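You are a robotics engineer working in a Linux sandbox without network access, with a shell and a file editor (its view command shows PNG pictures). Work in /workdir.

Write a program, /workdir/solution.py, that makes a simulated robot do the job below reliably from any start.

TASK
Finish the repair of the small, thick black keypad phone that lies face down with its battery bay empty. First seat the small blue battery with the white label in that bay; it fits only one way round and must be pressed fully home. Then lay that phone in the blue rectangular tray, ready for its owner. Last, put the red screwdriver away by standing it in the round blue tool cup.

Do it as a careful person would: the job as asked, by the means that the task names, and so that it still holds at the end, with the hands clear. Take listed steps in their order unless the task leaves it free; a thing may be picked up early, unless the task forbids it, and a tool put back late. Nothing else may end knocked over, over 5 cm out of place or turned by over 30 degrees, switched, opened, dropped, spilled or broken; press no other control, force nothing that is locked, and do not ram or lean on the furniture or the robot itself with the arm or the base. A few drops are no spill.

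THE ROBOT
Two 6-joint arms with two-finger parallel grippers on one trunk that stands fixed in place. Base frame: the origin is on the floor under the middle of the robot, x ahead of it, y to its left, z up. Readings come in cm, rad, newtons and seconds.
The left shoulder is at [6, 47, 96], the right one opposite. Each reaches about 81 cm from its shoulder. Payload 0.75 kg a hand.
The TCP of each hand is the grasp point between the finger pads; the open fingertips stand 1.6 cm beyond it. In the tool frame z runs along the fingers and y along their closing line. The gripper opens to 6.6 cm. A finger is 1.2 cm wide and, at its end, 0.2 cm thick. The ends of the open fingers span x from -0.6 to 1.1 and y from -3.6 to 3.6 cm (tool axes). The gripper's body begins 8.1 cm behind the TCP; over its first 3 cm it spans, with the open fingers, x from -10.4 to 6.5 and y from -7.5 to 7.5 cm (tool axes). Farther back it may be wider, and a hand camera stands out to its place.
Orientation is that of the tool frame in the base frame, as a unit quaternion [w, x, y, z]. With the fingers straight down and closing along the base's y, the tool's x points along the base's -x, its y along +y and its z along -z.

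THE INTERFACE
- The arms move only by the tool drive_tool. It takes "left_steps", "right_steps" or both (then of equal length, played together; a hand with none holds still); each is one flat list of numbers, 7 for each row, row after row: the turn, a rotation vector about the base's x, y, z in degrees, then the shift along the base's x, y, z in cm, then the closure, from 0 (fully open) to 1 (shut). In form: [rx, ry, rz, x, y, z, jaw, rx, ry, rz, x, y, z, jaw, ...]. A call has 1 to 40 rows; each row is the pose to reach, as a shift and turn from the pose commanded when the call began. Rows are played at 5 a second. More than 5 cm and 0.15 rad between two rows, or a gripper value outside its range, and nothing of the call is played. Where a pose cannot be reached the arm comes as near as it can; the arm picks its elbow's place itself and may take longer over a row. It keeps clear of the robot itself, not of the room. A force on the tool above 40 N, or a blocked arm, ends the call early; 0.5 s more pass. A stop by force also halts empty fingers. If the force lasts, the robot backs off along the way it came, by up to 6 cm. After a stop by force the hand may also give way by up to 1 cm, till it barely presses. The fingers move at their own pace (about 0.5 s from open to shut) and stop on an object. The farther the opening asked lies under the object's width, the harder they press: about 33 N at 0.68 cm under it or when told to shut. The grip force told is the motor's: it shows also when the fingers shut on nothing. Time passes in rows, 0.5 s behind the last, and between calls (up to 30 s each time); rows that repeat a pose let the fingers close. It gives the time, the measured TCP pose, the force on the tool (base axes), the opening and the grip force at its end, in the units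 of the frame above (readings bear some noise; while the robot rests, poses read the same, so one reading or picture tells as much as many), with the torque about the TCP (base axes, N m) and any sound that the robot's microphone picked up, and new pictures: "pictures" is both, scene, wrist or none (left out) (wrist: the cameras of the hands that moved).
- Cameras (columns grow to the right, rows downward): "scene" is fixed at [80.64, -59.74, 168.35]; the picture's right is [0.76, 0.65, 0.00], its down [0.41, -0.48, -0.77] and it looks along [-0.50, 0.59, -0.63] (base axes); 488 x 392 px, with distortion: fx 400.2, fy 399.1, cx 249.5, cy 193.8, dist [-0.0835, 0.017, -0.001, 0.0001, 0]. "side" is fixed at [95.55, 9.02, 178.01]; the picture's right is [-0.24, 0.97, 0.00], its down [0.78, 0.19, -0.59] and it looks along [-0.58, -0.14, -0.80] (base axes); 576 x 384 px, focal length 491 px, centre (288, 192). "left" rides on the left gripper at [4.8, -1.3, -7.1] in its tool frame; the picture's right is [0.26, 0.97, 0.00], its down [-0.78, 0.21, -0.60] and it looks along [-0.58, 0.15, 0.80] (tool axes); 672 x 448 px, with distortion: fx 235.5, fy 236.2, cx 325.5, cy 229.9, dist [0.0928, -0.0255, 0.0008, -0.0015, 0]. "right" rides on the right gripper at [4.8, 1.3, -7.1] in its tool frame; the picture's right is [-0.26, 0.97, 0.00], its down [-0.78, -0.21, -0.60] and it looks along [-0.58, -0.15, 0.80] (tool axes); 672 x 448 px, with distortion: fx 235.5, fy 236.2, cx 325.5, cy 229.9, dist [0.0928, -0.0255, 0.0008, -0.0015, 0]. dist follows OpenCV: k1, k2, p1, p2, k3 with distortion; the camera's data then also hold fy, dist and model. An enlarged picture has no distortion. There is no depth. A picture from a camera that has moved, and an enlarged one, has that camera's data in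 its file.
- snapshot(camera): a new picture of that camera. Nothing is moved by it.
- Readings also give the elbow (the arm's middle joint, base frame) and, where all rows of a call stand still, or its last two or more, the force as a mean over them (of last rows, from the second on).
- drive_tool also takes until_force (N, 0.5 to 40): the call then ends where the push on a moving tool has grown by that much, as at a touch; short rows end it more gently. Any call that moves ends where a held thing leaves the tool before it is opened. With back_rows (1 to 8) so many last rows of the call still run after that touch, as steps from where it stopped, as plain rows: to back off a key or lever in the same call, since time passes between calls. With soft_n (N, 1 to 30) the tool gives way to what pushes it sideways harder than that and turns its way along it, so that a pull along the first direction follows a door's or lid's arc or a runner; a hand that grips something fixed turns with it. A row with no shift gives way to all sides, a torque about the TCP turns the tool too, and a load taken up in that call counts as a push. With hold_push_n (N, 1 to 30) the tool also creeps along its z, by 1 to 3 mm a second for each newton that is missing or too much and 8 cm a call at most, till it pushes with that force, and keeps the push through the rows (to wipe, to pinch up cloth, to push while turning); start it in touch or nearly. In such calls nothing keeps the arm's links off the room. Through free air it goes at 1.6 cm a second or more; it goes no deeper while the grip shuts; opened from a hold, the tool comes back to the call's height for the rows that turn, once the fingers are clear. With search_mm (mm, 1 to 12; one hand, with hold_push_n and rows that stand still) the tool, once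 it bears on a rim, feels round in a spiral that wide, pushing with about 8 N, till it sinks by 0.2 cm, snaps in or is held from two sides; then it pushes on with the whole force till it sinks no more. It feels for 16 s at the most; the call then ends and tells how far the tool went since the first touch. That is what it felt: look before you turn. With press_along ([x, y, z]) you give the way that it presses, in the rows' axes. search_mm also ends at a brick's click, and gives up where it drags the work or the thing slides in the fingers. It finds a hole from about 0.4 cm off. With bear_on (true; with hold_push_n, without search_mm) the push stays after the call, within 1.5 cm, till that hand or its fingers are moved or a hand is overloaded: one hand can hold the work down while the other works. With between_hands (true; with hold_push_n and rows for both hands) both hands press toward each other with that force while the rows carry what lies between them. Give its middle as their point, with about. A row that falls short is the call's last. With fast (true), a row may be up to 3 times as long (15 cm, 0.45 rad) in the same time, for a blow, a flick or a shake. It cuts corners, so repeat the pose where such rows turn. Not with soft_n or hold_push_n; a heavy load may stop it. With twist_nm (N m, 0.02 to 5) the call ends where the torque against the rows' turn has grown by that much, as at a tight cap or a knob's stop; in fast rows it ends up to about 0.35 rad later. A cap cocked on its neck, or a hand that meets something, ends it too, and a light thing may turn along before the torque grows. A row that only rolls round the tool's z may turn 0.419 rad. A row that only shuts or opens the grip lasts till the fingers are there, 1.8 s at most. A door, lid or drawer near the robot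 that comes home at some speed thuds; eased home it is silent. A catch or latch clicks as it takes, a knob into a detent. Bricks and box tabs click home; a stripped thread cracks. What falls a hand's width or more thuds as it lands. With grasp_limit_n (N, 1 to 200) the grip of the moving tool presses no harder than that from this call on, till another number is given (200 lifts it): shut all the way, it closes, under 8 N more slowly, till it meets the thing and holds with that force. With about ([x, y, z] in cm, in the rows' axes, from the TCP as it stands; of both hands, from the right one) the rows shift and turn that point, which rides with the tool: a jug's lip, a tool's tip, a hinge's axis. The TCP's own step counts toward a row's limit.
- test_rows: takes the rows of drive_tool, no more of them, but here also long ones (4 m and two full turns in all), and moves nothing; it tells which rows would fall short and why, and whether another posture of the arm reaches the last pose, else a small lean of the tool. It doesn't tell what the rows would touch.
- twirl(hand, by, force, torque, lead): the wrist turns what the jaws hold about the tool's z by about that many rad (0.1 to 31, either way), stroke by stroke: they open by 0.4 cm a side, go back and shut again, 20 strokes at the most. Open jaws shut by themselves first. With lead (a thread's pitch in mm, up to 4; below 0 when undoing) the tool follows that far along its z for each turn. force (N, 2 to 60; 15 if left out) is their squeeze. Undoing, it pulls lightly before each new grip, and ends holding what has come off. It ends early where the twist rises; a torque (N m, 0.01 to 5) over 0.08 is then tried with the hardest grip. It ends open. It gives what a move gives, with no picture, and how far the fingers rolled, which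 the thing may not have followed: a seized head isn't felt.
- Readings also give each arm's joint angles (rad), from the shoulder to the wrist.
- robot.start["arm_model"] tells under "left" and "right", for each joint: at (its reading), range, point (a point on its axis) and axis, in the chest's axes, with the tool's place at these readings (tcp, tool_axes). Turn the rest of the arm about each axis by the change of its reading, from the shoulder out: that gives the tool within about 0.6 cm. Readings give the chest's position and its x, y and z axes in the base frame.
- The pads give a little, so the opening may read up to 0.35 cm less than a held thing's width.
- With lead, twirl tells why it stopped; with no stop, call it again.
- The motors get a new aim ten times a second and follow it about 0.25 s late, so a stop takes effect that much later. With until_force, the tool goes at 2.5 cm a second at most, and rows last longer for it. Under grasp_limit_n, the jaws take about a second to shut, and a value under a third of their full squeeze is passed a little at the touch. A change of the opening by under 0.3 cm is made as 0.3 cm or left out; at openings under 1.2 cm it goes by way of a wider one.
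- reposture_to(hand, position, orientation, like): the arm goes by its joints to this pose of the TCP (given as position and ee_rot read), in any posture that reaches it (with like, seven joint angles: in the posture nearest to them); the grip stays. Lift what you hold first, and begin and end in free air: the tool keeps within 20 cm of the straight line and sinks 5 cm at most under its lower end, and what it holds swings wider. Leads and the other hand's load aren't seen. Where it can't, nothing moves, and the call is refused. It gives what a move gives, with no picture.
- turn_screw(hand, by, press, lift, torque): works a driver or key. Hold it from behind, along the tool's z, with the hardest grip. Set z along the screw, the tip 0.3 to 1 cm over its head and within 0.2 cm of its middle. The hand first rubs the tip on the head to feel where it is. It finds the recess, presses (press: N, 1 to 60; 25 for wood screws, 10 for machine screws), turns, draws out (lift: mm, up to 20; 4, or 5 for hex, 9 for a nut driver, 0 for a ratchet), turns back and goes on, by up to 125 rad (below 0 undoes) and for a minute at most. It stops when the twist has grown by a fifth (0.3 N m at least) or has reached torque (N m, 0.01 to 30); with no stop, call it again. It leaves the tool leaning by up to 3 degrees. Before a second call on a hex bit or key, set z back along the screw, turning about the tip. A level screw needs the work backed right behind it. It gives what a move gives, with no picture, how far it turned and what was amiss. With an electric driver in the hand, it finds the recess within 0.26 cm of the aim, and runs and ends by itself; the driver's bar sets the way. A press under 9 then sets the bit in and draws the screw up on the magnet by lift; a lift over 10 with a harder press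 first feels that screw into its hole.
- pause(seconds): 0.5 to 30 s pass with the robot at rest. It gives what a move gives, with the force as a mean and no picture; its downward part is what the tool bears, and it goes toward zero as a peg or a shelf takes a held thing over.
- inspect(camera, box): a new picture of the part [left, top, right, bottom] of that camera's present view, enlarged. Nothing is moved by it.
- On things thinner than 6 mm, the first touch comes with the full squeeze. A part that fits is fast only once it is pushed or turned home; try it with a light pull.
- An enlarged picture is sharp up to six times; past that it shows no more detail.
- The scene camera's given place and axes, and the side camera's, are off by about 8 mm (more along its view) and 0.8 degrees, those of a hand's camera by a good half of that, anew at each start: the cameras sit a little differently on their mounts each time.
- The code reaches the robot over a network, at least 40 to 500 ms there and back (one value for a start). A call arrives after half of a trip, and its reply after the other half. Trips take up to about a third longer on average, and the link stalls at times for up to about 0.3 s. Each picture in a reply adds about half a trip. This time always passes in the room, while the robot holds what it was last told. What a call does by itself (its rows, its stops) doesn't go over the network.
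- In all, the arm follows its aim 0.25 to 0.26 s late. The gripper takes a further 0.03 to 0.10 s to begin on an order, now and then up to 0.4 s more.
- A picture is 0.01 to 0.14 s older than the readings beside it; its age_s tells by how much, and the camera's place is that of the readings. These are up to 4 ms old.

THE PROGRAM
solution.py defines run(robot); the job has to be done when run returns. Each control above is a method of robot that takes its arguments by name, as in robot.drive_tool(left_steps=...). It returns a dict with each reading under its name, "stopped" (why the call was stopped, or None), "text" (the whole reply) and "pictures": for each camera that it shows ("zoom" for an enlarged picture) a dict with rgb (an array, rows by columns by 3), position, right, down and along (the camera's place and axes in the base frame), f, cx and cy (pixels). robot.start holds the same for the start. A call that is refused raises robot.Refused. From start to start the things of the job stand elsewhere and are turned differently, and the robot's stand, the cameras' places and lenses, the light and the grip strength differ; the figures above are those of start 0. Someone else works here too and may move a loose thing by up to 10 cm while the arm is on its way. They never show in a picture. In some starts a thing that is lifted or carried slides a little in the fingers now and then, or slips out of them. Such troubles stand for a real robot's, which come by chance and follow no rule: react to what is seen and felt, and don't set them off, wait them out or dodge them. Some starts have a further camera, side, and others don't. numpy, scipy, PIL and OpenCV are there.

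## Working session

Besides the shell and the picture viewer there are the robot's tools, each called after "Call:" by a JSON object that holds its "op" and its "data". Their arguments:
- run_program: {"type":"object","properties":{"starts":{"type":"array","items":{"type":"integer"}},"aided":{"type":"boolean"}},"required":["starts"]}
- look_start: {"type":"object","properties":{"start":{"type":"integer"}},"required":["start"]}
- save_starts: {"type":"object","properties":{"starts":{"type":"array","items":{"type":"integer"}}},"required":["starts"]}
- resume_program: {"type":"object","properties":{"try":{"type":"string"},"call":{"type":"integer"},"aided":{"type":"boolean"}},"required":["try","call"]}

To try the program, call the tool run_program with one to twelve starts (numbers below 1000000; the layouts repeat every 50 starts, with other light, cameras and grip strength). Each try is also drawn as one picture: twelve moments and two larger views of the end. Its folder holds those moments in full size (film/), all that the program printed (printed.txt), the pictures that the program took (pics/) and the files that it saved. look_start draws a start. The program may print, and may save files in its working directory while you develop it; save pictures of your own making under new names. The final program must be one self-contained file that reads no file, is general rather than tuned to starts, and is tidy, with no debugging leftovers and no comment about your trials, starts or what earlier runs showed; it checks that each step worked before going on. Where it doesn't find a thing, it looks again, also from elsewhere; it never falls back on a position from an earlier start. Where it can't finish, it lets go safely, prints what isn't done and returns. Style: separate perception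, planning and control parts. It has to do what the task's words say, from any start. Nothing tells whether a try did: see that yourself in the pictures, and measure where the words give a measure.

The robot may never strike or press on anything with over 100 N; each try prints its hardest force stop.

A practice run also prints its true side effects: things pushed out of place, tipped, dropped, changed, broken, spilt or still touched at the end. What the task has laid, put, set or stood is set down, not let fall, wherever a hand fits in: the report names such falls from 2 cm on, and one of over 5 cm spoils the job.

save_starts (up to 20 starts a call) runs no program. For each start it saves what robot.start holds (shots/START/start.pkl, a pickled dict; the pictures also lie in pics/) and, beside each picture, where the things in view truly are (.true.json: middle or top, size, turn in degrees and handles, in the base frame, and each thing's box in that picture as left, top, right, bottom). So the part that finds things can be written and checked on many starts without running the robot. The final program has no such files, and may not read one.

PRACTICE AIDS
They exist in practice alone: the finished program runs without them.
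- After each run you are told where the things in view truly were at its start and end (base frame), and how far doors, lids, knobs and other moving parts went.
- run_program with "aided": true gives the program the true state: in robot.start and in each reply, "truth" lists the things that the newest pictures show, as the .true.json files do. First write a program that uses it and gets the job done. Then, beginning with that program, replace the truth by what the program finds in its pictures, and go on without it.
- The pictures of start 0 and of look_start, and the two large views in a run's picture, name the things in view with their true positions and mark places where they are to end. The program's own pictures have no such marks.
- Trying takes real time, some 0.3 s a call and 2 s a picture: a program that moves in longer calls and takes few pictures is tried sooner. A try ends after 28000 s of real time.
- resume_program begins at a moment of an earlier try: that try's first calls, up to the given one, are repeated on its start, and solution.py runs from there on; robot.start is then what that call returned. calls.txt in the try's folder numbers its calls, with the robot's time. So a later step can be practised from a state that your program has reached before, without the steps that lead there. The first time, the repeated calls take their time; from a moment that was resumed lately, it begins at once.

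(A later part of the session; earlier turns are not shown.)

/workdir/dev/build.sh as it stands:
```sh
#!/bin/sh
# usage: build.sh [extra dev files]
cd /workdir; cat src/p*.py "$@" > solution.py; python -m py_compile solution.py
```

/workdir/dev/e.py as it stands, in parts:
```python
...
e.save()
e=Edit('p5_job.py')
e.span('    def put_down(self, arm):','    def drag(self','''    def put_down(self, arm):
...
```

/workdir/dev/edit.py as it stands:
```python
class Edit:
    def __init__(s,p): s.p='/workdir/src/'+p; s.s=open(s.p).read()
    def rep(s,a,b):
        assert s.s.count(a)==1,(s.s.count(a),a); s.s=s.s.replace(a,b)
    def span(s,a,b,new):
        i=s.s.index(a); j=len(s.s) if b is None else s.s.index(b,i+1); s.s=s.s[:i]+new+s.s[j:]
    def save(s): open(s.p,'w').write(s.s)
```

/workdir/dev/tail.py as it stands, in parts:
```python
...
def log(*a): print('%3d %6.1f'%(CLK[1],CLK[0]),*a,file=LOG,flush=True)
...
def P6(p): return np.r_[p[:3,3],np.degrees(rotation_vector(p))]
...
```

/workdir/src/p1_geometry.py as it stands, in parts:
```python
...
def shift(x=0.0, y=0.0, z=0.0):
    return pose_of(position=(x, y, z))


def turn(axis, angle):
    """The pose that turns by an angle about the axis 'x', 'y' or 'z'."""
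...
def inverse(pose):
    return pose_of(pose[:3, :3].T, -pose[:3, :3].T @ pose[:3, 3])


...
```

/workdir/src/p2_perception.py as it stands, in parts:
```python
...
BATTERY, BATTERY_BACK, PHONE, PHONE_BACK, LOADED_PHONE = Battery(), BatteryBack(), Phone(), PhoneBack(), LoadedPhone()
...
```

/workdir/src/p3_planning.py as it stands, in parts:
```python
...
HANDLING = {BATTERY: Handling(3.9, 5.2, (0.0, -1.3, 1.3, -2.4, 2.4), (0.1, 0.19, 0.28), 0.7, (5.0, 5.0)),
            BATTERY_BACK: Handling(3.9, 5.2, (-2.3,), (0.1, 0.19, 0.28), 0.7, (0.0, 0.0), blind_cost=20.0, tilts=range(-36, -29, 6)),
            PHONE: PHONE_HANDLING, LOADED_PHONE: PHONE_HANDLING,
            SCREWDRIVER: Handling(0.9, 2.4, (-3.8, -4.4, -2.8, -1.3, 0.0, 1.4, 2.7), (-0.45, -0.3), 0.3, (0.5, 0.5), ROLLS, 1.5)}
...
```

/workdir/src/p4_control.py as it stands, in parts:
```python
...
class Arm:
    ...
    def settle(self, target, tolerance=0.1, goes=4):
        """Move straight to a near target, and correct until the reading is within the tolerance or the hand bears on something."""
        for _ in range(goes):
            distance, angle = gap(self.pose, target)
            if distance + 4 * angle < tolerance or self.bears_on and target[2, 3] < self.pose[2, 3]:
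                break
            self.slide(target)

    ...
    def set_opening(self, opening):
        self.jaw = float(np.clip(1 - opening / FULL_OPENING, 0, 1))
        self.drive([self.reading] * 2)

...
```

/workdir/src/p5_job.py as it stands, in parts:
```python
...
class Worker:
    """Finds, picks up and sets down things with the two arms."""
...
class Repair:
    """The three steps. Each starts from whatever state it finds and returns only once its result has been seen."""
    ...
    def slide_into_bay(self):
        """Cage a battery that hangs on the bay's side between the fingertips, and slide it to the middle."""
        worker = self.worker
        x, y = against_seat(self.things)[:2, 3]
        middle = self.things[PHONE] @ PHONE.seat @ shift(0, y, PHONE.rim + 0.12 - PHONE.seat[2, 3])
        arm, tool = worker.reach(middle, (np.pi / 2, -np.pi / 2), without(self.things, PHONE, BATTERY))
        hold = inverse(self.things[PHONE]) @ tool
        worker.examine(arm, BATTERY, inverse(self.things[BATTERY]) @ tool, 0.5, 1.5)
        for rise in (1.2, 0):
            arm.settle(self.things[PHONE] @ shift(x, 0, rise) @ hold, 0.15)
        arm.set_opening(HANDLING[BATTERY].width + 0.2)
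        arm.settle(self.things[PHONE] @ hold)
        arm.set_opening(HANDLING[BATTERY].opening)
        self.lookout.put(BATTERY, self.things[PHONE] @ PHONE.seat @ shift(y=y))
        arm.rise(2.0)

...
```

```bash
cd /workdir; awk '$1>=34 && $1<=185' runs/053_start543/log.txt | grep -v "slide\|lean\|watch\|_Cup\|_Tray\|viewpoint" | cut -c1-150
```

```text
 34   65.8 v014_Phone doubt 0.6 sup 0.94 seen 0.75 delta [-0.01  0.04  0.04 -0.16 -0.18 -0.03] 
 36   70.6 STOPPED stopped in row 4 (right hand): the held thing left the tool; the commanded pose is now the measured one
 36   70.6 >>> setback: the battery slipped out of the fingers
 39   72.2 v015_Batter doubt 2.0 sup 1.00 seen 0.96 delta [-0.    0.01 -0.01  0.11  0.02  0.01] 
 41   77.4   travel right [38.23 -9.06 96.15] err [ 0.15  0.1  -0.29] 0.4 q [ 0.89  0.71  0.98 -0.05  1.44 -1.58]
 42   77.4 v016_PhoneB doubt 2.169723425172208 sup 0.94 seen 0.88 delta [ 0.06  0.05 -0.06  0.38 -0.82  0.05] 
 43   77.4 v017_Batter doubt 2.0 sup 1.00 seen 1.00 delta [-0.02 -0.05  0.12 -0.47  0.72 -0.25] 
 43   77.4 BAY False [-1.19 -0.2   0.41  0.03 11.16  1.6 ]
 45   81.9   travel right [39.07 -8.23 94.63] err [-0.13 -0.18  0.19] 0.3 q [ 0.88  0.73  0.98 -0.05  1.4  -1.55]
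 46   81.9 v018_PhoneB doubt 1.008455717076606 sup 0.93 seen 0.88 delta [ 0.01  0.01 -0.   -0.05  0.13  0.06] 
 47   81.9 v019_Batter doubt 1.0 sup 1.00 seen 1.00 delta [-0.01  0.   -0.02  0.16 -0.04  0.02] 
 49   87.3   settle [-0.05 -0.05 -0.02] 0.2 h 2.71
 51   90.8   settle [-0.02 -0.01 -0.06] 0.2 h 1.46
 54   96.4   settle [ 0.01  0.06 -0.04] 0.2 h 1.49
 59  104.5   travel right [38.93 -8.06 95.07] err [0.05 0.1  0.15] 0.2 q [ 0.89  0.74  0.95 -0.04  1.42 -1.55]
 60  104.5 v020_PhoneB doubt 1.2302927026131254 sup 0.94 seen 1.00 delta [ 0.25  0.05  0.01  0.03 -0.1   1.01] 
 61  104.5 v021_Batter doubt 1.2 sup 1.00 seen 1.00 delta [-0.61  0.05  0.33  0.05  9.47 -0.14] 
 61  104.5 BAY False [-0.61 -0.15  0.33  0.05  9.47 -0.14]
 61  104.5 >>> setback: the battery lies askew
 61  104.5 BAY False [-0.61 -0.15  0.33  0.05  9.47 -0.14]
 63  109.4   travel right [39.19 -7.95 94.63] err [-0.07 -0.1   0.13] 0.1 q [ 0.88  0.74  0.96 -0.04  1.4  -1.57]
 64  109.4 v022_PhoneB doubt 1.0011460805589147 sup 0.93 seen 0.88 delta [ 0.02 -0.02 -0.01 -0.09 -0.13 -0.05] 
 65  109.4 v023_Batter doubt 1.0 sup 1.00 seen 1.00 delta [ 0.01  0.01 -0.01  0.06  0.32  0.09] 
 67  114.4   settle [ 0.04  0.01 -0.06] 0.1 h 2.66
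 69  118.0   settle [ 0.01  0.05 -0.1 ] 0.1 h 1.43
 73  124.8   settle [0.02 0.02 0.01] 0.2 h 1.54
 78  132.8   travel right [39.09 -7.84 95.07] err [ 0.09 -0.02  0.24] 0.3 q [ 0.89  0.74  0.94 -0.05  1.42 -1.56]
 79  132.8 v024_PhoneB doubt 1.2424856247494847 sup 0.97 seen 1.00 delta [ 0.33  0.25 -0.01  0.33  0.5   2.24] 
 80  132.8 v025_Batter doubt 1.2 sup 1.00 seen 1.00 delta [-0.67  0.03  0.35 -0.17  9.31 -0.26] 
 80  132.8 BAY False [-0.67 -0.12  0.35 -0.17  9.31 -0.26]
 80  132.8 >>> setback: the battery lies askew
 81  143.2   travel right [ 25.  -40.9 113. ] err [0.46 0.28 0.84] 2.4 q [ 0.36 -0.28  1.57 -0.05  1.84  0.23]
 83  143.2 v026_PhoneB doubt 2.0 sup 0.81 seen 1.00 delta [ 0.21 -0.18  0.29 -0.5  -0.06  0.33] 
 84  143.2 v027_PhoneB doubt 2.0 sup 0.72 seen 1.00 delta [  2.52   3.81   0.19   0.74   2.17 -87.37] 
 85  143.2 v028_Batter doubt 2.0 sup 0.91 seen 1.00 delta [ 0.04 -0.06  0.11 -0.08  0.77  0.34] 
 87  158.6   travel right [37.23 -6.94 95.52] err [-0.07 -0.18 -0.01] 0.6 q [ 0.92  0.73  0.95 -0.04  1.44  1.54]
 88  158.6 v029_PhoneB doubt 2.070274186119266 sup 0.99 seen 0.79 delta [ 0.03 -0.02  0.03  0.15 -0.28 -2.58] 
 89  158.6 v030_Screwd_FAIL doubt 2.5329368154134237
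 91  163.5   travel right [37.55 -6.81 95.59] err [-0.12 -0.01 -0.11] 0.3 q [ 0.92  0.74  0.94 -0.04  1.43  1.56]
 92  163.5 v031_PhoneB doubt 2.065585096031181 sup 0.99 seen 0.85 delta [-0.02  0.05 -0.01  0.02  0.28  0.03] 
 93  163.5 v032_Batter doubt 2.0657978621521838 sup 1.00 seen 1.00 delta [ 0.23 -0.41  0.56 -0.34 -0.12 -0.71] 
 93  163.5 BAY False [-0.67 -0.22  0.29  0.17  9.3   0.02]
 95  168.2   travel right [38.73 -6.56 94.63] err [ 0.04 -0.09 -0.07] 0.4 q [ 0.9   0.79  0.89 -0.04  1.45  1.55]
 96  168.2 v033_PhoneB doubt 1.0 sup 0.99 seen 0.82 delta [-0.01 -0.01  0.01 -0.1   0.74  0.01] 
 97  168.2 v034_Batter doubt 1.0 sup 1.00 seen 1.00 delta [-0.01  0.02 -0.    0.12 -0.71 -0.01] 
100  175.1   settle [-0.06 -0.06  0.07] 0.3 h 2.79
102  178.7   settle [-0.06  0.   -0.04] 0.2 h 1.49
104  182.6   settle [0.02 0.01 0.08] 0.2 h 1.61
109  191.0   travel right [38.55 -6.32 95.07] err [ 0.09 -0.11 -0.01] 0.4 q [ 0.91  0.8   0.85 -0.04  1.48  1.56]
110  191.0 v035_PhoneB doubt 1.2 sup 0.99 seen 0.93 delta [ 0.19  0.03 -0.   -0.    0.07  1.1 ] 
111  191.0 v036_Batter doubt 1.2 sup 1.00 seen 1.00 delta [-0.3   0.03  0.26  0.19  7.24 -1.26] 
111  191.0 BAY False [-0.3  -0.2   0.26  0.19  7.24 -1.26]
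111  191.0 >>> setback: the battery lies askew
112  201.0   travel right [ 25.  -40.9 113. ] err [0.52 0.47 0.97] 2.3 q [ 0.31 -0.28  1.57  0.01  1.84  0.23]
114  201.0 v037_PhoneB doubt 2.0 sup 0.91 seen 1.00 delta [ 0.08 -0.18  0.3  -0.71 -0.05 -1.23] 
115  201.0 v038_Batter doubt 2.0 sup 0.91 seen 1.00 delta [ 0.06 -0.07  0.13 -0.13  0.43  0.21] 
117  214.0   travel right [37.36 -6.74 95.52] err [-0.13 -0.24 -0.03] 0.7 q [ 0.93  0.75  0.92 -0.04  1.47  1.52]
118  214.0 v039_PhoneB doubt 2.070477810911496 sup 0.93 seen 0.79 delta [ 0.05  0.03  0.01  0.06 -0.44 -1.9 ] 
119  214.0 v040_Screwd_FAIL doubt 2.5274182402257015
121  219.0   travel right [37.87 -6.32 95.52] err [ 0.08  0.05 -0.01] 0.3 q [ 0.92  0.77  0.88 -0.04  1.46  1.58]
122  219.0 v041_PhoneB doubt 2.065680827772188 sup 0.94 seen 0.86 delta [ 0.01 -0.02  0.01 -0.05  0.12  0.01] 
123  219.0 v042_Batter doubt 2.070308808619706 sup 1.00 seen 1.00 delta [ 0.31 -0.4   0.57 -0.38 -0.56  0.02] 
123  219.0 BAY False [-0.29 -0.21  0.26  0.19  7.75 -1.27]
125  223.8   travel right [38.9  -6.3  94.63] err [-0.21 -0.09 -0.03] 0.3 q [ 0.91  0.8   0.86 -0.03  1.46  1.54]
126  223.8 v043_PhoneB doubt 1.0 sup 0.99 seen 0.93 delta [-0.02 -0.   -0.01 -0.02  0.31 -0.  ] 
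127  223.8 v044_Batter doubt 1.0 sup 1.00 seen 1.00 delta [-0.01  0.01 -0.    0.04 -0.3   0.01] 
129  228.8   settle [-0.06  0.01  0.04] 0.2 h 2.77
131  232.4   settle [ 0.04 -0.02  0.06] 0.2 h 1.58
134  237.4   settle [-0.04 -0.01 -0.04] 0.2 h 1.48
139  245.4   travel right [38.7  -6.12 95.07] err [0.09 0.04 0.28] 0.3 q [ 0.91  0.81  0.82 -0.04  1.49  1.54]
140  245.4 v045_PhoneB doubt 1.2130292318143194 sup 0.99 seen 0.94 delta [0.18 0.03 0.01 0.07 0.03 0.1 ] 
141  245.4 v046_Batter doubt 1.2012557012205851 sup 1.00 seen 1.00 delta [-0.26  0.    0.3   0.18  6.02 -0.91] 
141  245.4 BAY False [-0.26 -0.2   0.3   0.18  6.02 -0.91]
141  245.4 >>> setback: the battery lies askew
142  255.6   travel right [ 25.  -40.9 113. ] err [0.56 0.31 0.6 ] 1.8 q [ 0.31 -0.28  1.58  0.    1.83  0.26]
144  255.6 v047_PhoneB doubt 2.0 sup 0.91 seen 1.00 delta [ 0.09 -0.21  0.34 -0.79 -0.24 -1.44] 
145  255.6 v048_Batter doubt 2.0 sup 0.91 seen 1.00 delta [ 0.07 -0.08  0.15 -0.13  0.29  0.09] 
147  268.5   travel right [37.47 -6.6  95.52] err [-0.1  -0.2   0.01] 0.4 q [ 0.92  0.76  0.91 -0.04  1.47  1.56]
148  268.5 v049_PhoneB doubt 2.0766565402077615 sup 0.98 seen 0.80 delta [ 0.07  0.06  0.01 -0.02 -0.69 -0.08] 
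149  268.5 v050_Screwd_FAIL doubt 2.4948410232976284
151  273.6   travel right [37.95 -6.18 95.48] err [-0.04  0.02  0.02] 0.2 q [ 0.92  0.78  0.88 -0.04  1.46  1.57]
152  273.6 v051_PhoneB doubt 2.0694899663546664 sup 0.97 seen 0.86 delta [ 0.01  0.01  0.01  0.01  0.3  -0.02] 
153  273.6 v052_Batter doubt 2.071844805490346 sup 1.00 seen 1.00 delta [ 0.33 -0.44  0.61 -0.46 -0.64  0.02] 
153  273.6 BAY False [-0.27 -0.2   0.3   0.18  6.55 -0.92]
155  278.4   travel right [39.   -6.15 94.63] err [-0.16 -0.06 -0.01] 0.4 q [ 0.9   0.81  0.85 -0.03  1.47  1.54]
156  278.4 v053_PhoneB doubt 1.0 sup 0.99 seen 0.93 delta [-0.01  0.01 -0.02 -0.05  0.23 -0.03] 
157  278.4 v054_Batter doubt 1.0 sup 1.00 seen 1.00 delta [ 0.    0.01  0.01  0.03 -0.18 -0.01] 
159  283.6   settle [-0.01  0.04  0.05] 0.3 h 2.76
161  287.1   settle [-0.02  0.03 -0.08] 0.3 h 1.44
163  290.5   settle [ 0.    0.01 -0.04] 0.4 h 1.49
168  298.6   travel right [38.78 -5.96 95.07] err [ 0.04 -0.07  0.04] 0.3 q [ 0.91  0.82  0.82 -0.04  1.49  1.54]
169  298.6 v055_PhoneB doubt 1.2 sup 0.99 seen 0.94 delta [-0.14  0.07  0.02 -0.02  0.23  0.74] 
170  298.6 v056_Batter doubt 1.2 sup 1.00 seen 1.00 delta [ 0.03  0.09  0.12  0.28 -0.56 -0.33] 
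170  298.6 BAY True [ 0.03 -0.12  0.12  0.28 -0.56 -0.33]
173  305.6   settle [-0.12 -0.12 -0.03] 0.1 h 1.84
174  309.5 HEARD  snap
174  309.5 FORCE right [8.7, 12.0, 13.5]
174  309.5 PRESS 8 True h 1.44
178  317.2   travel right [38.65 -6.01 95.07] err [ 0.03 -0.09  0.04] 0.1 q [ 0.91  0.81  0.82 -0.04  1.49  1.53]
179  317.2 v057_PhoneB doubt 1.2 sup 0.99 seen 0.94 delta [ 0.05 -0.   -0.    0.06 -0.05  0.1 ] 
180  317.2 v058_Batter doubt 1.2 sup 1.00 seen 1.00 delta [-0.03  0.01 -0.12 -0.02 -0.01 -0.02] 
180  317.2 BAY True [ 0.   -0.1   0.    0.27 -0.57 -0.34]
180  317.2 TRAY False [-36.13  -6.13   0.     0.     0.   -20.35]
180  317.2 detour [32.5  -2.83 90.    0.    0.    0.  ] 4.396558128518423
180  317.2 PLAN phone with its battery left cost 5.0 y -0.2 tilt -24 roll 0 cam -1 goal tilt 24
181  328.5   travel right [ 25.  -40.9 113. ] err [0.52 0.31 0.82] 2.0 q [ 0.31 -0.28  1.57  0.01  1.84  0.24]
184  341.4   travel left [38.03 -5.72 96.13] err [-0.14  0.22  0.16] 1.2 q [-1.08  0.91  0.66  0.17  1.21  2.72]
185  341.4 v059_Loaded doubt 2.2975886213315078 sup 0.96 seen 1.00 delta [-0.28 -0.4   0.06 -0.7  -3.9  -5.45] 
```

```bash
cd /workdir; awk '$1>=75 && $1<=128' runs/053_start547/log.txt | grep -v "lean\|watch\|_Cup\|_Tray\|viewpoint" | cut -c1-150; grep -n -A12 "^def against_seat\|^def over_bay\|^def in_bay\|^def is_home" src/p2_perception.py | cut -c1-170 | head -60
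```

```text
 75  142.6 v021_Batter doubt 0.3 sup 1.00 seen 1.00 delta [ 0.02  0.03  0.02 -0.01 -0.03 -0.01] 
 75  142.6   settle [-0.02  0.07 -0.02] 0.3 h 0.07
 76  145.1   GRIP 3.77
 77  147.1     slide [-0.15 -0.17 -0.88] 0.9
 78  148.7     slide [0.18 0.03 0.19] 0.2
 79  148.7 v022_held sup 1.00 seen 0.81 delta [-0.07 -0.06  0.03 -0.06 -0.14 -0.04]
 80  157.1   travel right [32.87 -4.92 94.71] err [-0.12  0.19  0.42] 3.3 q [ 1.01  0.76  0.91 -0.    1.52 -0.56]
 81  157.1 v023_Phone doubt 2.106098651719385 sup 1.00 seen 0.59 delta [0.28 0.41 0.04 1.26 0.14 0.67] 
 81  157.1 PLAN battery right cost 0.1 y 0.0 tilt -0 roll -0 cam +1 goal tilt 0
 82  157.1 v024_held sup 1.00 seen 0.68 delta [ 0.12  0.13 -0.03 -0.41  0.15  0.02]
 83  161.3   travel right [33.03 -4.72 94.03] err [ 0.08 -0.08 -0.29] 0.4 q [ 1.    0.76  0.96  0.01  1.46 -0.58]
 84  161.3 v025_Phone doubt 0.6 sup 0.99 seen 0.61 delta [-0.04 -0.01  0.01 -0.08  0.1  -0.08] 
 85  164.8     slide [-0.04 -0.11  0.25] 0.3
 86  166.4     slide [ 0.04 -0.05  0.08] 0.1
 86  166.4   settle [ 0.04 -0.05  0.08] 0.1 h 2.12
 87  168.0     slide [-0.18  0.01  0.03] 0.1
 88  169.6     slide [0.01 0.08 0.09] 0.1
 89  171.2     slide [0.06 0.09 0.12] 0.2
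 90  172.8     slide [0.06 0.04 0.12] 0.1
 90  172.8   settle [0.06 0.04 0.12] 0.1 h 1.96
 91  172.8 v026_held sup 1.00 seen 0.68 delta [ 0.02 -0.   -0.    0.04 -0.07 -0.11]
 92  172.8 v027_Phone doubt 0.3 sup 0.91 seen 0.41 delta [-0.    0.01  0.01 -0.08 -0.06  0.06] 
 93  175.5     slide [ 0.07 -0.04  0.14] 0.1
 94  177.1     slide [-0.04 -0.18 -0.31] 0.3
 95  178.8     slide [0.11 0.07 0.16] 0.3
 96  180.4     slide [-0.06 -0.01 -0.06] 0.3
 96  180.4   settle [-0.06 -0.01 -0.06] 0.3 h 1.40
 97  180.4 v028_held sup 1.00 seen 0.68 delta [-0.02 -0.05 -0.01 -0.07  0.07  0.02]
 98  180.4 v029_Phone doubt 0.3 sup 0.95 seen 0.43 delta [ 0.05 -0.15  0.26 -0.2   0.41  0.34] 
 99  183.1     slide [-0.1   0.13 -0.37] 0.3
100  184.7     slide [ 0.16 -0.2  -0.34] 0.6
101  186.4     slide [-0.19 -0.01 -0.17] 0.6
102  187.9     slide [ 0.07  0.   -0.35] 0.2
102  187.9   settle [ 0.07  0.   -0.35] 0.2 h 1.10
103  187.9 v030_held sup 1.00 seen 0.68 delta [ 0.04  0.07 -0.01  0.08 -0.01  0.1 ]
104  187.9 v031_Phone doubt 0.3 sup 0.95 seen 0.43 delta [-0.02 -0.06 -0.05 -0.74  0.34  0.06] 
105  190.7     slide [-0.05 -0.05  0.25] 0.1
106  192.3     slide [-0.06  0.03  0.24] 0.2
107  193.9     slide [0.03 0.15 0.25] 0.6
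108  195.5     slide [-0.09 -0.07  0.16] 0.2
108  195.5   settle [-0.09 -0.07  0.16] 0.2 h 1.60
109  195.5 v032_held sup 1.00 seen 0.68 delta [-0.07 -0.02 -0.    0.07  0.07 -0.04]
110  195.5 v033_Phone doubt 0.3 sup 0.97 seen 0.44 delta [ 0.04 -0.2  -0.23  0.91 -0.55  0.57] 
110  195.5 >>> setback: the battery cannot be brought over the bay
111  198.9     slide [ 0.12  0.07 -0.36] 0.2
112  201.4   travel right [32.58 -4.68 94.76] err [ 0.17  0.02 -0.01] 0.4 q [ 1.    0.74  0.95  0.02  1.47 -0.59]
113  201.4 v034_Phone doubt 2.0244807611362985 sup 1.00 seen 0.57 delta [ 0.03  0.02 -0.01  0.04 -0.03 -0.  ] 
113  201.4 PLAN battery right cost 0.2 y -0.1 tilt -0 roll -0 cam +1 goal tilt 0
114  201.4 v035_held sup 1.00 seen 0.68 delta [ 0.04  0.02  0.03 -0.06 -0.04  0.  ]
115  205.5   travel right [32.94 -4.32 94.02] err [-0.13 -0.19  0.36] 0.1 q [ 1.    0.76  0.94  0.02  1.47 -0.59]
116  205.5 v036_Phone doubt 0.6 sup 1.00 seen 0.56 delta [ 0.02 -0.02 -0.01  0.03 -0.15 -0.04] 
117  209.4     slide [-0.02  0.05  0.11] 0.4
117  209.4   settle [-0.02  0.05  0.11] 0.4 h 2.14
118  211.0     slide [ 0.12 -0.08 -0.24] 0.6
119  212.6     slide [ 0.05  0.12 -0.23] 0.3
120  214.2     slide [-0.01  0.05 -0.16] 0.3
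121  215.8     slide [ 0.02  0.16 -0.18] 0.2
121  215.8   settle [ 0.02  0.16 -0.18] 0.2 h 1.67
122  215.8 v037_held sup 1.00 seen 0.68 delta [-0.01 -0.04  0.    0.06  0.01 -0.03]
123  215.8 v038_Phone doubt 0.3 sup 0.96 seen 0.39 delta [-0.05  0.    0.05  0.06 -0.17  0.04] 
124  218.6     slide [-0.01 -0.1   0.2 ] 0.2
125  220.2     slide [-0.03 -0.13  0.25] 0.1
126  221.8     slide [-0.04  0.04  0.03] 0.1
126  221.8   settle [-0.04  0.04  0.03] 0.1 h 1.51
127  221.8 v039_held sup 1.00 seen 0.68 delta [ 0.03  0.02  0.02 -0.05 -0.1   0.05]
128  221.8 v040_Phone doubt 0.3 sup 0.95 seen 0.42 delta [ 0.04 -0.01 -0.01 -0.02 -0.03  0.01] 
663:def against_seat(things):
664-    """The battery's pose in the frame of its seat."""
665-    return inverse(things[PHONE] @ PHONE.seat) @ things[BATTERY]
666-
667-
668:def over_bay(offset):
669-    """Whether a battery at this pose against its seat lies the right way round, with most of it over the bay."""
670-    return abs(offset[0, 3]) < 1.2 and abs(offset[1, 3]) < 0.6 and abs(turned(offset, np.eye(4))) < 0.4
671-
672-
673-def covers_plate(shape, things):
674-    """Whether a thing that lies on the phone may hide the plate that the phone is known by."""
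675-    return apply(inverse(things[PHONE]) @ things[shape], shape.corners)[:, 1].max() > 2.4
676-
677-
678:def in_bay(offset):
679-    """Whether a battery at this pose against its seat lies within the bay, ready to be pressed."""
680-    return np.linalg.norm(offset[:2, 3]) < 0.25 and abs(turned(offset, np.eye(4))) < 0.07 and offset[2, 3] < 0.33
681-
682-
683:def is_home(offset, before, snap_heard):
684-    """Whether a pressed battery is fully home, from its poses against its seat now and before the press."""
685-    if snap_heard:
686-        return tilt_of(offset) < 0.06 and (offset[2, 3] < 0.11 or before[2, 3] - offset[2, 3] > 0.07)
687-    return tilt_of(offset) < 0.03 and offset[2, 3] < 0.035
688-
689-
690-def in_tray(things):
691-    """Whether the phone lies flat on the tray's floor."""
692-    pose = inverse(things[TRAY]) @ things[LOADED_PHONE]
693-    return abs(pose[0, 3]) < 3.0 and abs(pose[1, 3]) < 1.6 and pose[2, 3] < 1.0 and tilt_of(pose) < 0.1
694-
695-
```

```bash
cd /workdir; cat dev/resume.py dev/n.py; sed -n 30,46p runs/053_start543/calls.txt; ls shots | tr '\n' ' '; awk '$1>=30 && $1<=44' runs/053_start543/log.txt | cut -c1-150
```

```text
_SEED={444:dict(battery=(39,-6,0),phone=(35.0,-5.5,69.7),tray=(39.1,27.0,-150),cup=(54.9,9.5,0),screwdriver=(40.2,13.7,98)),
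       423:dict(battery=(40,1,0),phone=(37.1,2.4,6),tray=(33.0,30.8,-115),cup=(53.9,20.6,0),screwdriver=(50.1,11.6,-74))}
class _Resumed:
    def __init__(s,robot,n):
        s.robot=robot; s.Refused=robot.Refused
        first=pickle.load(open('/workdir/shots/%d/start.pkl'%n,'rb'))
        r=robot.drive_tool(left_steps=[0,0,0,0,0,0,0]*4,right_steps=[0,0,0,0,0,1,0,0,0,0,0,0,2,0,0,0,0,0,0,4,0,0,0,0,0,0,6,0])
        r=robot.pause(seconds=1)
        s.start={**first,**r,'pictures':{c:robot.snapshot(camera=c)['pictures'][c] for c in first['pictures']}}
    def __getattr__(s,n): return getattr(s.robot,n)
_survey0=Repair.survey
def _survey1(s):
    for sh in (BATTERY,PHONE,TRAY,CUP,SCREWDRIVER):
        x,y,a=_SEED[_N][sh.name]; s.things[sh]=flat_pose(x,y,np.radians(a))@shift(z=sh.rest_height)
    _survey0(s); s.worker.astray[BATTERY]=None; s.worker.ground=Ground({**s.things,BATTERY:flat_pose(44,-18,1.57)})
Repair.survey=_survey1
_run9=run
def run(robot): _run9(_Resumed(robot,_N))
_N=444
30 61.7 s drive_tool
31 62.1 s inspect
32 62.7 s inspect
33 65.8 s drive_tool
34 66.1 s inspect
35 68.7 s drive_tool
36 70.6 s drive_tool
37 72.2 s drive_tool
38 72.6 s snapshot
39 73.8 s inspect
40 75.3 s drive_tool
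41 77.4 s drive_tool
42 77.8 s inspect
43 78.4 s inspect
44 80.1 s drive_tool
45 81.9 s drive_tool
46 82.4 s inspect
0 1 10 11 12 13 14 15 16 17 18 19 2 20 21 22 23 24 25 26 27 28 29 3 30 31 32 33 34 35 36 37 38 39 4 40 41 42 423 43 44 444 45 46 47 48 49 5 6 7 8 9  30   61.7   travel right [ 42.47 -12.97  94.69] err [ 0.03 -0.    0.35] 3.4 q [ 0.75  0.75  0.93 -0.    1.5  -1.69]
 31   61.7 v012_Phone doubt 2.571053891361864 sup 0.94 seen 0.88 delta [-0.13 -0.06 -0.07 -0.49 -0.56 -0.29] 
 31   61.7   lean right [ 0.95  2.59 -3.23] dz 0.08
 31   61.7 PLAN battery right cost 0.2 y 0.0 tilt 0 roll 0 cam -1 goal tilt 0
 32   61.7 v013_held sup 0.93 seen 0.81 delta [-0.24  0.05  0.01  0.21  0.01 -0.08]
 32   61.7   viewpoint ['phone'] [ 0.   -1.33  1.5 ]
 33   65.8   travel right [39.17 -9.29 93.98] err [-0.04  0.04 -0.23] 0.3 q [ 0.87  0.73  1.01 -0.05  1.39 -1.56]
 34   65.8 v014_Phone doubt 0.6 sup 0.94 seen 0.75 delta [-0.01  0.04  0.04 -0.16 -0.18 -0.03] 
 34   65.8   lean right [ 0.92  2.83 -3.21] dz 0.04
 35   68.7     slide [-0.04 -0.21  0.07] 0.3
 36   70.6 STOPPED stopped in row 4 (right hand): the held thing left the tool; the commanded pose is now the measured one
 36   70.6 >>> setback: the battery slipped out of the fingers
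 39   72.2 v015_Batter doubt 2.0 sup 1.00 seen 0.96 delta [-0.    0.01 -0.01  0.11  0.02  0.01] 
 39   72.2   lean right [ 0.92  2.83 -3.21] dz 0.04
 40   75.3   viewpoint ['phone', 'battery'] [0.  0.  1.5]
 41   77.4   travel right [38.23 -9.06 96.15] err [ 0.15  0.1  -0.29] 0.4 q [ 0.89  0.71  0.98 -0.05  1.44 -1.58]
 42   77.4 v016_PhoneB doubt 2.169723425172208 sup 0.94 seen 0.88 delta [ 0.06  0.05 -0.06  0.38 -0.82  0.05] 
 42   77.4   lean right [ 0.05  3.1  -3.29] dz 0.12
 43   77.4 v017_Batter doubt 2.0 sup 1.00 seen 1.00 delta [-0.02 -0.05  0.12 -0.47  0.72 -0.25] 
 43   77.4   lean right [ 0.05  3.1  -3.29] dz 0.12
 43   77.4 BAY False [-1.19 -0.2   0.41  0.03 11.16  1.6 ]
 44   80.1   viewpoint ['phone', 'battery'] [0.  0.  1.5]
```

Call:
{"op": "save_starts", "data": {"starts": [543]}}

```text
shots/543: start.pkl, pics/000_scene.true.json, pics/000_right.true.json, pics/000_left.true.json, pics/000_side.true.json
```

```bash
cd /workdir/dev; cat flip.py; python3 - <<'E'
from edit import Edit
e=Edit('p5_job.py')
e.rep('''        """Cage a battery that hangs on the bay's side between the fingertips, and slide it to the middle."""''',
'''        """Cage a battery that hangs on the bay's side between the fingertips, and slide it a little past the middle."""''')
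e.rep("shift(0, y, PHONE.rim + 0.12 - PHONE.seat[2, 3])","shift(0, y, PHONE.rim + 0.27 - PHONE.seat[2, 3])")
e.rep("""        arm.settle(self.things[PHONE] @ hold)
        arm.set_opening(HANDLING[BATTERY].opening)
""","""        arm.settle(self.things[PHONE] @ shift(-0.3 * np.sign(x)) @ hold)
        arm.set_opening(HANDLING[BATTERY].opening)
""")
e.save()
E
cat > hang.py <<'E'

_lay=Repair.lay_in_bay
_H=[0]
def _lay2(s,arm):
    if _H[0]: return _lay(s,arm)
    rng=np.random.default_rng(int(abs(s.things[PHONE][0,3])*1000))
    d=shift(rng.choice([-1,1])*rng.uniform(0.4,1.15),rng.uniform(-0.15,0.1))@turn('z',rng.normal()*0.04)
    log('>>> OFFSET',P6(d))
    go=Worker.let_go
    def let_go(w,a,spare):
        a.settle(shift(z=0.15)@w.things[PHONE]@PHONE.seat@d@inverse(w.things[PHONE]@PHONE.seat)@a.pose,0.15); go(w,a,spare); _H[0]=1
    Worker.let_go=let_go
    try: _lay(s,arm)
    finally: Worker.let_go=go
Repair.lay_in_bay=_lay2
Repair.lay_phone=Repair.stand_screwdriver=lambda s:None
E
./build.sh dev/tail.py dev/hang.py
```

```text
class _Fake(Battery):
    flip=False
    def edges(s,eye):
        if not s.flip: return Battery.edges(s,eye)
        e=Battery.edges(s,eye*(-1,-1,1)).copy(); e[:,[0,1,3,4]]*=-1; return e
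    def paint(s,x,y):
        f=-1 if s.flip else 1
        return Battery.paint(s,f*x,f*y)
    def coloured_right(s,v,p): return True
_Fake.__name__='Battery'
def _be(r,arms,d,things):
    if r is not None and abs(turned(r,things[BATTERY_BACK]))>1.5: _Fake.flip=not _Fake.flip
    log('END',None if r is None else P6(r))
wrap(None,'better_end',_be)
def _lg(r,*a): BATTERY_BACK.__class__=BatteryBack
wrap(Worker,'let_go',_lg)
_survey=Repair.survey
def _s2(s):
    _survey(s)
    BATTERY_BACK.__class__=_Fake
    s.lookout.put(BATTERY_BACK,s.lookout.take(BATTERY))
Repair.survey=_s2
Repair.lay_phone=lambda s:None
Repair.stand_screwdriver=lambda s:None
```

Call:
{"op": "run_program", "data": {"starts": [603,611,616,620,624,628,638,643], "aided": true}}

```text
start 603: the program ran to its end; ended at 99 s after 58 calls; force stops 0; side effects: none; picture: runs/055_start603/film.png
truly, at the start (base frame, cm): keypad phone middle [35.3, -1.0, 90.7], turned 8.0 degrees; blue parts tray middle [34.9, 29.6, 91.7], turned -36.0 degrees; red screwdriver middle [32.3, 8.8, 90.5], turned -93.0 degrees; blue tool cup middle [54.1, 18.9, 94.3], turned -80.0 degrees; swivel cap middle [26.5, 9.0, 90.6], turned to -0.0 degrees (shut 0.0, open 360.0); silver middle frame middle [54.6, 36.2, 90.3], turned -2.0 degrees; blue battery middle [44.0, -13.0, 90.3], turned -90.0 degrees; torch box lid middle [67.6, -41.6, 95.3], turned to -0.0 degrees (shut 0.0, open 105.0); old screen middle [61.1, -31.5, 90.1], turned -91.0 degrees; white glue tube middle [62.0, -31.1, 91.4], turned -78.0 degrees; phone battery middle [59.2, -2.1, 90.7], turned -36.0 degrees; opened phone middle [59.9, -1.1, 90.8], turned -36.0 degrees; head torch middle [67.5, -41.8, 92.3], turned -84.0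 degrees
truly, at the end (base frame, cm): keypad phone middle [33.9, -1.3, 90.7], turned 1.0 degrees; blue parts tray middle [34.9, 29.6, 91.7], turned -36.0 degrees; red screwdriver middle [32.3, 8.8, 90.5], turned -93.0 degrees; blue tool cup middle [54.1, 18.9, 94.3], turned -80.0 degrees; silver middle frame middle [54.6, 36.2, 90.3], turned -2.0 degrees; swivel cap middle [26.5, 9.0, 90.6], turned to -0.0 degrees (shut 0.0, open 360.0); old screen middle [61.1, -31.5, 90.1], turned -91.0 degrees; white glue tube middle [62.0, -31.1, 91.4], turned -78.0 degrees; blue battery middle [33.9, -2.9, 91.1], turned -2.0 degrees
truly, parts that move: swivel cap turns from 0 (shut) to 360 (open) degrees: -0 at the start, -0 to -0 on the way, -0 at the end; torch box lid turns from 0 (shut) to 105 (open) degrees: -0 at the start, -0 to -0 on the way, -0 at the end; power button slides from 0 (shut) to 1 (open) mm: -0 at the start, -0 to -0 on the way, -0 at the end; swivel cap turns from 0 (shut) to 360 (open) degrees: -0 at the start, -0 to -0 on the way, -0 at the end; swivel cap turns from 0 (shut) to 360 (open) degrees: 0 at the start, 0 to 0 on the way, 0 at the end; tweezers leg turns from 0 (shut) to 3 (open) degrees: 3 at the start, 3 to 3 on the way, 3 at the end; left board screw turns from 0 (shut) to 1080 (open) degrees: 0 at the start, 0 to 0 on the way, 0 at the end
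Done: the battery is home, the phone lies in the tray and the screwdriver stands in the cup.

start 611: the program ran to its end; ended at 271 s after 144 calls; force stops 0; side effects: none; picture: runs/055_start611/film.png
truly, at the start (base frame, cm): keypad phone middle [32.0, -6.4, 90.7], turned -127.0 degrees; blue parts tray middle [39.6, 23.4, 91.7], turned -20.0 degrees; red screwdriver middle [38.2, 4.3, 90.5], turned 105.0 degrees; blue tool cup middle [53.6, 12.3, 94.3], turned -38.0 degrees; blue battery middle [44.0, -18.0, 90.3], turned -90.0 degrees; swivel cap middle [43.8, 5.8, 90.6], turned to -0.0 degrees (shut 0.0, open 360.0); phone battery middle [59.2, -7.1, 90.7], turned -36.0 degrees; opened phone middle [59.9, -6.1, 90.8], turned -36.0 degrees; red work mat top [61.3, -17.3, 90.3], turned -90.0 degrees; silver middle frame middle [54.6, 31.2, 90.3], turned -2.0 degrees
truly, at the end (base frame, cm): keypad phone middle [34.0, -15.9, 90.7], turned -127.0 degrees; blue parts tray middle [39.6, 23.4, 91.7], turned -20.0 degrees; red screwdriver middle [38.2, 4.3, 90.5], turned 105.0 degrees; blue tool cup middle [53.6, 12.3, 94.3], turned -38.0 degrees; blue battery middle [32.8, -14.9, 91.1], turned -127.0 degrees; silver middle frame middle [54.6, 31.2, 90.3], turned -2.0 degrees; old screen middle [61.1, -36.5, 90.1], turned -91.0 degrees; white glue tube middle [62.0, -36.2, 91.4], turned -78.0 degrees; plum 6.5 inch screen guard middle [60.0, -26.4, 90.0], turned -77.0 degrees
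truly, parts that move: swivel cap turns from 0 (shut) to 360 (open) degrees: -0 at the start, -0 to -0 on the way, -0 at the end; power button slides from 0 (shut) to 1 (open) mm: -0 at the start, -0 to -0 on the way, -0 at the end; swivel cap turns from 0 (shut) to 360 (open) degrees: -0 at the start, -0 to -0 on the way, -0 at the end; swivel cap turns from 0 (shut) to 360 (open) degrees: 0 at the start, 0 to 0 on the way, 0 at the end; tweezers leg turns from 0 (shut) to 3 (open) degrees: 3 at the start, 3 to 3 on the way, 3 at the end
Done: the battery is home, the phone lies in the tray and the screwdriver stands in the cup.

start 616: the program ran to its end; ended at 211 s after 147 calls; force stops 0; side effects: none; picture: runs/055_start616/film.png
truly, at the start (base frame, cm): keypad phone middle [31.8, -6.1, 90.7], turned -39.0 degrees; blue parts tray middle [38.2, 16.6, 91.7], turned -165.0 degrees; red screwdriver middle [39.7, 5.1, 90.5], turned -96.0 degrees; blue tool cup middle [53.6, 10.0, 94.3], turned 93.0 degrees; swivel cap middle [33.9, 5.7, 90.6], turned to -0.0 degrees (shut 0.0, open 360.0); blue battery middle [44.0, -18.0, 90.3], turned -90.0 degrees; phone battery middle [59.2, -7.1, 90.7], turned -36.0 degrees; opened phone middle [59.9, -6.1, 90.8], turned -36.0 degrees; silver middle frame middle [54.6, 31.2, 90.3], turned -2.0 degrees; red work mat top [61.3, -17.3, 90.3], turned -90.0 degrees
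truly, at the end (base frame, cm): keypad phone middle [35.4, -4.5, 90.7], turned 4.0 degrees; blue parts tray middle [38.2, 16.6, 91.7], turned -165.0 degrees; red screwdriver middle [39.7, 5.1, 90.5], turned -96.0 degrees; blue tool cup middle [53.6, 10.0, 94.3], turned 93.0 degrees; silver middle frame middle [54.6, 31.2, 90.3], turned -2.0 degrees; blue battery middle [35.5, -6.1, 91.1], turned 5.0 degrees; old screen middle [61.1, -36.5, 90.1], turned -91.0 degrees; swivel cap middle [33.9, 5.7, 90.6], turned to -0.0 degrees (shut 0.0, open 360.0); white glue tube middle [62.0, -36.2, 91.4], turned -78.0 degrees; plum 6.5 inch screen guard middle [60.0, -26.4, 90.0], turned -77.0 degrees
truly, parts that move: swivel cap turns from 0 (shut) to 360 (open) degrees: -0 at the start, -0 to -0 on the way, -0 at the end; power button slides from 0 (shut) to 1 (open) mm: -0 at the start, -0 to -0 on the way, -0 at the end; swivel cap turns from 0 (shut) to 360 (open) degrees: -0 at the start, -0 to -0 on the way, -0 at the end; swivel cap turns from 0 (shut) to 360 (open) degrees: 0 at the start, 0 to 0 on the way, 0 at the end; tweezers leg turns from 0 (shut) to 3 (open) degrees: 3 at the start, 3 to 3 on the way, 3 at the end
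Done: the battery is home, the phone lies in the tray and the screwdriver stands in the cup.

start 620: the program ran to its end; ended at 127 s after 100 calls; force stops 0; side effects: none; picture: runs/055_start620/film.png
truly, at the start (base frame, cm): keypad phone middle [33.1, -6.3, 90.7], turned 43.0 degrees; blue parts tray middle [38.2, 31.6, 91.7], turned 148.0 degrees; red screwdriver middle [32.5, 5.8, 90.5], turned 118.0 degrees; blue tool cup middle [54.0, 8.2, 94.3], turned 0.0 degrees; swivel cap middle [37.6, 8.5, 90.6], turned to -0.0 degrees (shut 0.0, open 360.0); silver middle frame middle [54.6, 31.2, 90.3], turned -2.0 degrees; blue battery middle [44.0, -18.0, 90.3], turned -90.0 degrees; old screen middle [61.1, -36.5, 90.1], turned -91.0 degrees; white glue tube middle [62.0, -36.1, 91.4], turned -78.0 degrees; torch box lid middle [67.6, -46.6, 95.3], turned to -0.0 degrees (shut 0.0, open 105.0); head torch middle [67.5, -46.8, 92.3], turned -84.0 degrees; clear torch box middle [67.6, -46.7, 92.3], turned -84.0 degrees; plum 6.5 inch screen guard middle [60.0, -26.4, 90.0], turned -77.0 degrees
truly, at the end (base frame, cm): keypad phone middle [32.7, -6.7, 90.7], turned 39.0 degrees; blue parts tray middle [38.2, 31.6, 91.7], turned 148.0 degrees; red screwdriver middle [32.5, 5.8, 90.5], turned 118.0 degrees; blue tool cup middle [54.0, 8.2, 94.3], turned 0.0 degrees; silver middle frame middle [54.6, 31.2, 90.3], turned -2.0 degrees; swivel cap middle [37.6, 8.5, 90.6], turned to -0.0 degrees (shut 0.0, open 360.0); blue battery middle [34.0, -7.7, 91.4], turned 40.0 degrees; old screen middle [61.1, -36.5, 90.1], turned -91.0 degrees; white glue tube middle [62.0, -36.1, 91.4], turned -78.0 degrees; plum 6.5 inch screen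 guard middle [60.0, -26.4, 90.0], turned -77.0 degrees
truly, parts that move: swivel cap turns from 0 (shut) to 360 (open) degrees: -0 at the start, -0 to -0 on the way, -0 at the end; torch box lid turns from 0 (shut) to 105 (open) degrees: -0 at the start, -0 to -0 on the way, -0 at the end; power button slides from 0 (shut) to 1 (open) mm: -0 at the start, -0 to -0 on the way, -0 at the end; swivel cap turns from 0 (shut) to 360 (open) degrees: -0 at the start, -0 to -0 on the way, -0 at the end; swivel cap turns from 0 (shut) to 360 (open) degrees: 0 at the start, 0 to 0 on the way, 0 at the end; tweezers leg turns from 0 (shut) to 3 (open) degrees: 3 at the start, 3 to 3 on the way, 3 at the end
Not done: seating the battery, laying the phone in the tray, standing the screwdriver in the cup; no hand gets there

start 624: the program ran to its end; ended at 154 s after 104 calls; force stops 0; side effects: none; picture: runs/055_start624/film.png
truly, at the start (base frame, cm): keypad phone middle [41.6, -7.1, 90.7], turned -172.0 degrees; blue parts tray middle [39.5, 29.0, 91.7], turned -82.0 degrees; red screwdriver middle [31.8, 2.9, 90.5], turned 49.0 degrees; blue tool cup middle [52.6, 10.0, 94.3], turned -178.0 degrees; swivel cap middle [36.2, -0.8, 90.6], turned to -0.0 degrees (shut 0.0, open 360.0); blue battery middle [44.0, -18.0, 90.3], turned -90.0 degrees; phone battery middle [59.2, -7.1, 90.7], turned -36.0 degrees; opened phone middle [59.9, -6.1, 90.8], turned -36.0 degrees; red work mat top [61.3, -17.3, 90.3], turned -90.0 degrees; silver middle frame middle [54.6, 31.2, 90.3], turned -2.0 degrees
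truly, at the end (base frame, cm): keypad phone middle [42.1, -6.9, 90.7], turned -170.0 degrees; blue parts tray middle [39.5, 29.0, 91.7], turned -82.0 degrees; red screwdriver middle [31.8, 2.9, 90.5], turned 49.0 degrees; blue tool cup middle [52.6, 10.0, 94.3], turned -178.0 degrees; silver middle frame middle [54.6, 31.2, 90.3], turned -2.0 degrees; old screen middle [61.1, -36.5, 90.1], turned -91.0 degrees; white glue tube middle [62.0, -36.2, 91.4], turned -78.0 degrees; plum 6.5 inch screen guard middle [60.0, -26.4, 90.0], turned -77.0 degrees; blue battery middle [41.8, -5.4, 91.1], turned -173.0 degrees
truly, parts that move: swivel cap turns from 0 (shut) to 360 (open) degrees: -0 at the start, -0 to -0 on the way, -0 at the end; power button slides from 0 (shut) to 1 (open) mm: -0 at the start, -0 to -0 on the way, -0 at the end; left board screw turns from 0 (shut) to 1080 (open) degrees: 0 at the start, 0 to 0 on the way, 0 at the end; swivel cap turns from 0 (shut) to 360 (open) degrees: -0 at the start, -0 to -0 on the way, -0 at the end; swivel cap turns from 0 (shut) to 360 (open) degrees: 0 at the start, 0 to 0 on the way, 0 at the end; tweezers leg turns from 0 (shut) to 3 (open) degrees: 3 at the start, 3 to 3 on the way, 3 at the end
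Done: the battery is home, the phone lies in the tray and the screwdriver stands in the cup.

start 628: the program ran to its end; ended at 136 s after 99 calls; force stops 0; side effects: none; picture: runs/055_start628/film.png
truly, at the start (base frame, cm): keypad phone middle [29.9, -4.5, 90.7], turned -112.0 degrees; blue parts tray middle [45.7, 14.3, 91.7], turned 95.0 degrees; red screwdriver middle [31.1, 9.0, 90.5], turned 25.0 degrees; blue tool cup middle [59.6, 8.1, 94.3], turned 88.0 degrees; swivel cap middle [33.6, 3.8, 90.6], turned to -0.0 degrees (shut 0.0, open 360.0); blue battery middle [44.0, -18.0, 90.3], turned -90.0 degrees; phone battery middle [59.2, -7.1, 90.7], turned -36.0 degrees; opened phone middle [59.9, -6.1, 90.8], turned -36.0 degrees; red work mat top [61.3, -17.3, 90.3], turned -90.0 degrees; silver middle frame middle [54.6, 31.2, 90.3], turned -2.0 degrees
truly, at the end (base frame, cm): keypad phone middle [29.9, -4.4, 90.7], turned -113.0 degrees; blue parts tray middle [45.7, 14.3, 91.7], turned 95.0 degrees; red screwdriver middle [31.1, 9.0, 90.5], turned 25.0 degrees; blue tool cup middle [59.6, 8.1, 94.3], turned 88.0 degrees; silver middle frame middle [54.6, 31.2, 90.3], turned -2.0 degrees; power button middle [31.7, -8.0, 90.7], slid to -0.0 (shut 0.0, open 0.1); old screen middle [61.1, -36.5, 90.1], turned -91.0 degrees; blue battery middle [28.5, -3.8, 91.1], turned -113.0 degrees; white glue tube middle [62.0, -36.1, 91.4], turned -78.0 degrees; plum 6.5 inch screen guard middle [60.0, -26.4, 90.0], turned -77.0 degrees; swivel cap middle [33.6, 3.8, 90.6], turned to -0.0 degrees (shut 0.0, open 360.0)
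truly, parts that move: swivel cap turns from 0 (shut) to 360 (open) degrees: -0 at the start, -0 to -0 on the way, -0 at the end; power button slides from 0 (shut) to 1 (open) mm: -0 at the start, -0 to -0 on the way, -0 at the end; swivel cap turns from 0 (shut) to 360 (open) degrees: -0 at the start, -0 to -0 on the way, -0 at the end; swivel cap turns from 0 (shut) to 360 (open) degrees: 0 at the start, 0 to 0 on the way, 0 at the end; tweezers leg turns from 0 (shut) to 3 (open) degrees: 3 at the start, 3 to 3 on the way, 3 at the end
Done: the battery is home, the phone lies in the tray and the screwdriver stands in the cup.

start 638: the program ran to its end; ended at 145 s after 103 calls; force stops 0; side effects: none; picture: runs/055_start638/film.png
truly, at the start (base frame, cm): keypad phone middle [35.4, 0.5, 90.7], turned 165.0 degrees; blue parts tray middle [34.3, 22.9, 91.7], turned -137.0 degrees; red screwdriver middle [44.9, 7.6, 90.5], turned -4.0 degrees; blue tool cup middle [61.1, 12.5, 94.3], turned -90.0 degrees; swivel cap middle [44.6, 1.8, 90.6], turned to -0.0 degrees (shut 0.0, open 360.0); silver middle frame middle [54.6, 36.2, 90.3], turned -2.0 degrees; torch box lid middle [67.6, -41.6, 95.3], turned to -0.0 degrees (shut 0.0, open 105.0); old screen middle [61.1, -31.5, 90.1], turned -91.0 degrees; white glue tube middle [62.0, -31.1, 91.4], turned -78.0 degrees; head torch middle [67.5, -41.8, 92.3], turned -84.0 degrees; blue battery middle [44.0, -13.0, 90.3], turned -90.0 degrees
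truly, at the end (base frame, cm): keypad phone middle [35.7, 0.2, 90.7], turned 162.0 degrees; blue parts tray middle [34.3, 22.9, 91.7], turned -137.0 degrees; red screwdriver middle [44.9, 7.6, 90.5], turned -4.0 degrees; blue tool cup middle [61.1, 12.5, 94.3], turned -90.0 degrees; silver middle frame middle [54.6, 36.2, 90.3], turned -2.0 degrees; old screen middle [61.1, -31.5, 90.1], turned -91.0 degrees; white glue tube middle [62.0, -31.1, 91.4], turned -78.0 degrees
truly, parts that move: swivel cap turns from 0 (shut) to 360 (open) degrees: -0 at the start, -0 to -0 on the way, -0 at the end; torch box lid turns from 0 (shut) to 105 (open) degrees: -0 at the start, -0 to -0 on the way, -0 at the end; left board screw turns from 0 (shut) to 1080 (open) degrees: 0 at the start, 0 to 0 on the way, 0 at the end; right board screw turns from 0 (shut) to 1080 (open) degrees: 0 at the start, 0 to 0 on the way, 0 at the end; SIM tray slides from 0 (shut) to 22 (open) mm: 0 at the start, 0 to 0 on the way, 0 at the end; swivel cap turns from 0 (shut) to 360 (open) degrees: -0 at the start, -0 to -0 on the way, -0 at the end; swivel cap turns from 0 (shut) to 360 (open) degrees: 0 at the start, 0 to 0 on the way, 0 at the end; tweezers leg turns from 0 (shut) to 3 (open) degrees: 3 at the start, 3 to 3 on the way, 3 at the end
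Done: the battery is home, the phone lies in the tray and the screwdriver stands in the cup.

start 643: the program ran to its end; ended at 162 s after 114 calls; force stops 0; side effects: none; picture: runs/055_start643/film.png
truly, at the start (base frame, cm): keypad phone middle [38.3, -7.5, 90.7], turned 46.0 degrees; blue parts tray middle [44.3, 29.5, 91.7], turned 71.0 degrees; red screwdriver middle [40.2, 6.0, 90.5], turned 165.0 degrees; blue tool cup middle [66.1, 7.5, 94.3], turned -90.0 degrees; swivel cap middle [41.7, 11.5, 90.6], turned to -0.0 degrees (shut 0.0, open 360.0); blue battery middle [49.0, -18.0, 90.3], turned -90.0 degrees; silver middle frame middle [59.6, 31.2, 90.3], turned -2.0 degrees
truly, at the end (base frame, cm): keypad phone middle [33.0, -3.3, 90.7], turned 3.0 degrees; blue parts tray middle [44.3, 29.5, 91.7], turned 71.0 degrees; red screwdriver middle [40.2, 6.0, 90.5], turned 165.0 degrees; blue tool cup middle [66.1, 7.5, 94.3], turned -90.0 degrees; swivel cap middle [41.7, 11.5, 90.6], turned to -0.0 degrees (shut 0.0, open 360.0); silver middle frame middle [59.6, 31.2, 90.3], turned -2.0 degrees; blue battery middle [33.1, -4.9, 91.1], turned 2.0 degrees
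truly, parts that move: swivel cap turns from 0 (shut) to 360 (open) degrees: -0 at the start, -0 to -0 on the way, -0 at the end; swivel cap turns from 0 (shut) to 360 (open) degrees: -0 at the start, -0 to -0 on the way, -0 at the end; swivel cap turns from 0 (shut) to 360 (open) degrees: 0 at the start, 0 to 0 on the way, 0 at the end; tweezers leg turns from 0 (shut) to 3 (open) degrees: 3 at the start, 3 to 3 on the way, 3 at the end; left board screw turns from 0 (shut) to 1080 (open) degrees: 0 at the start, 0 to 0 on the way, 0 at the end
Done: the battery is home, the phone lies in the tray and the screwdriver stands in the cup.
```

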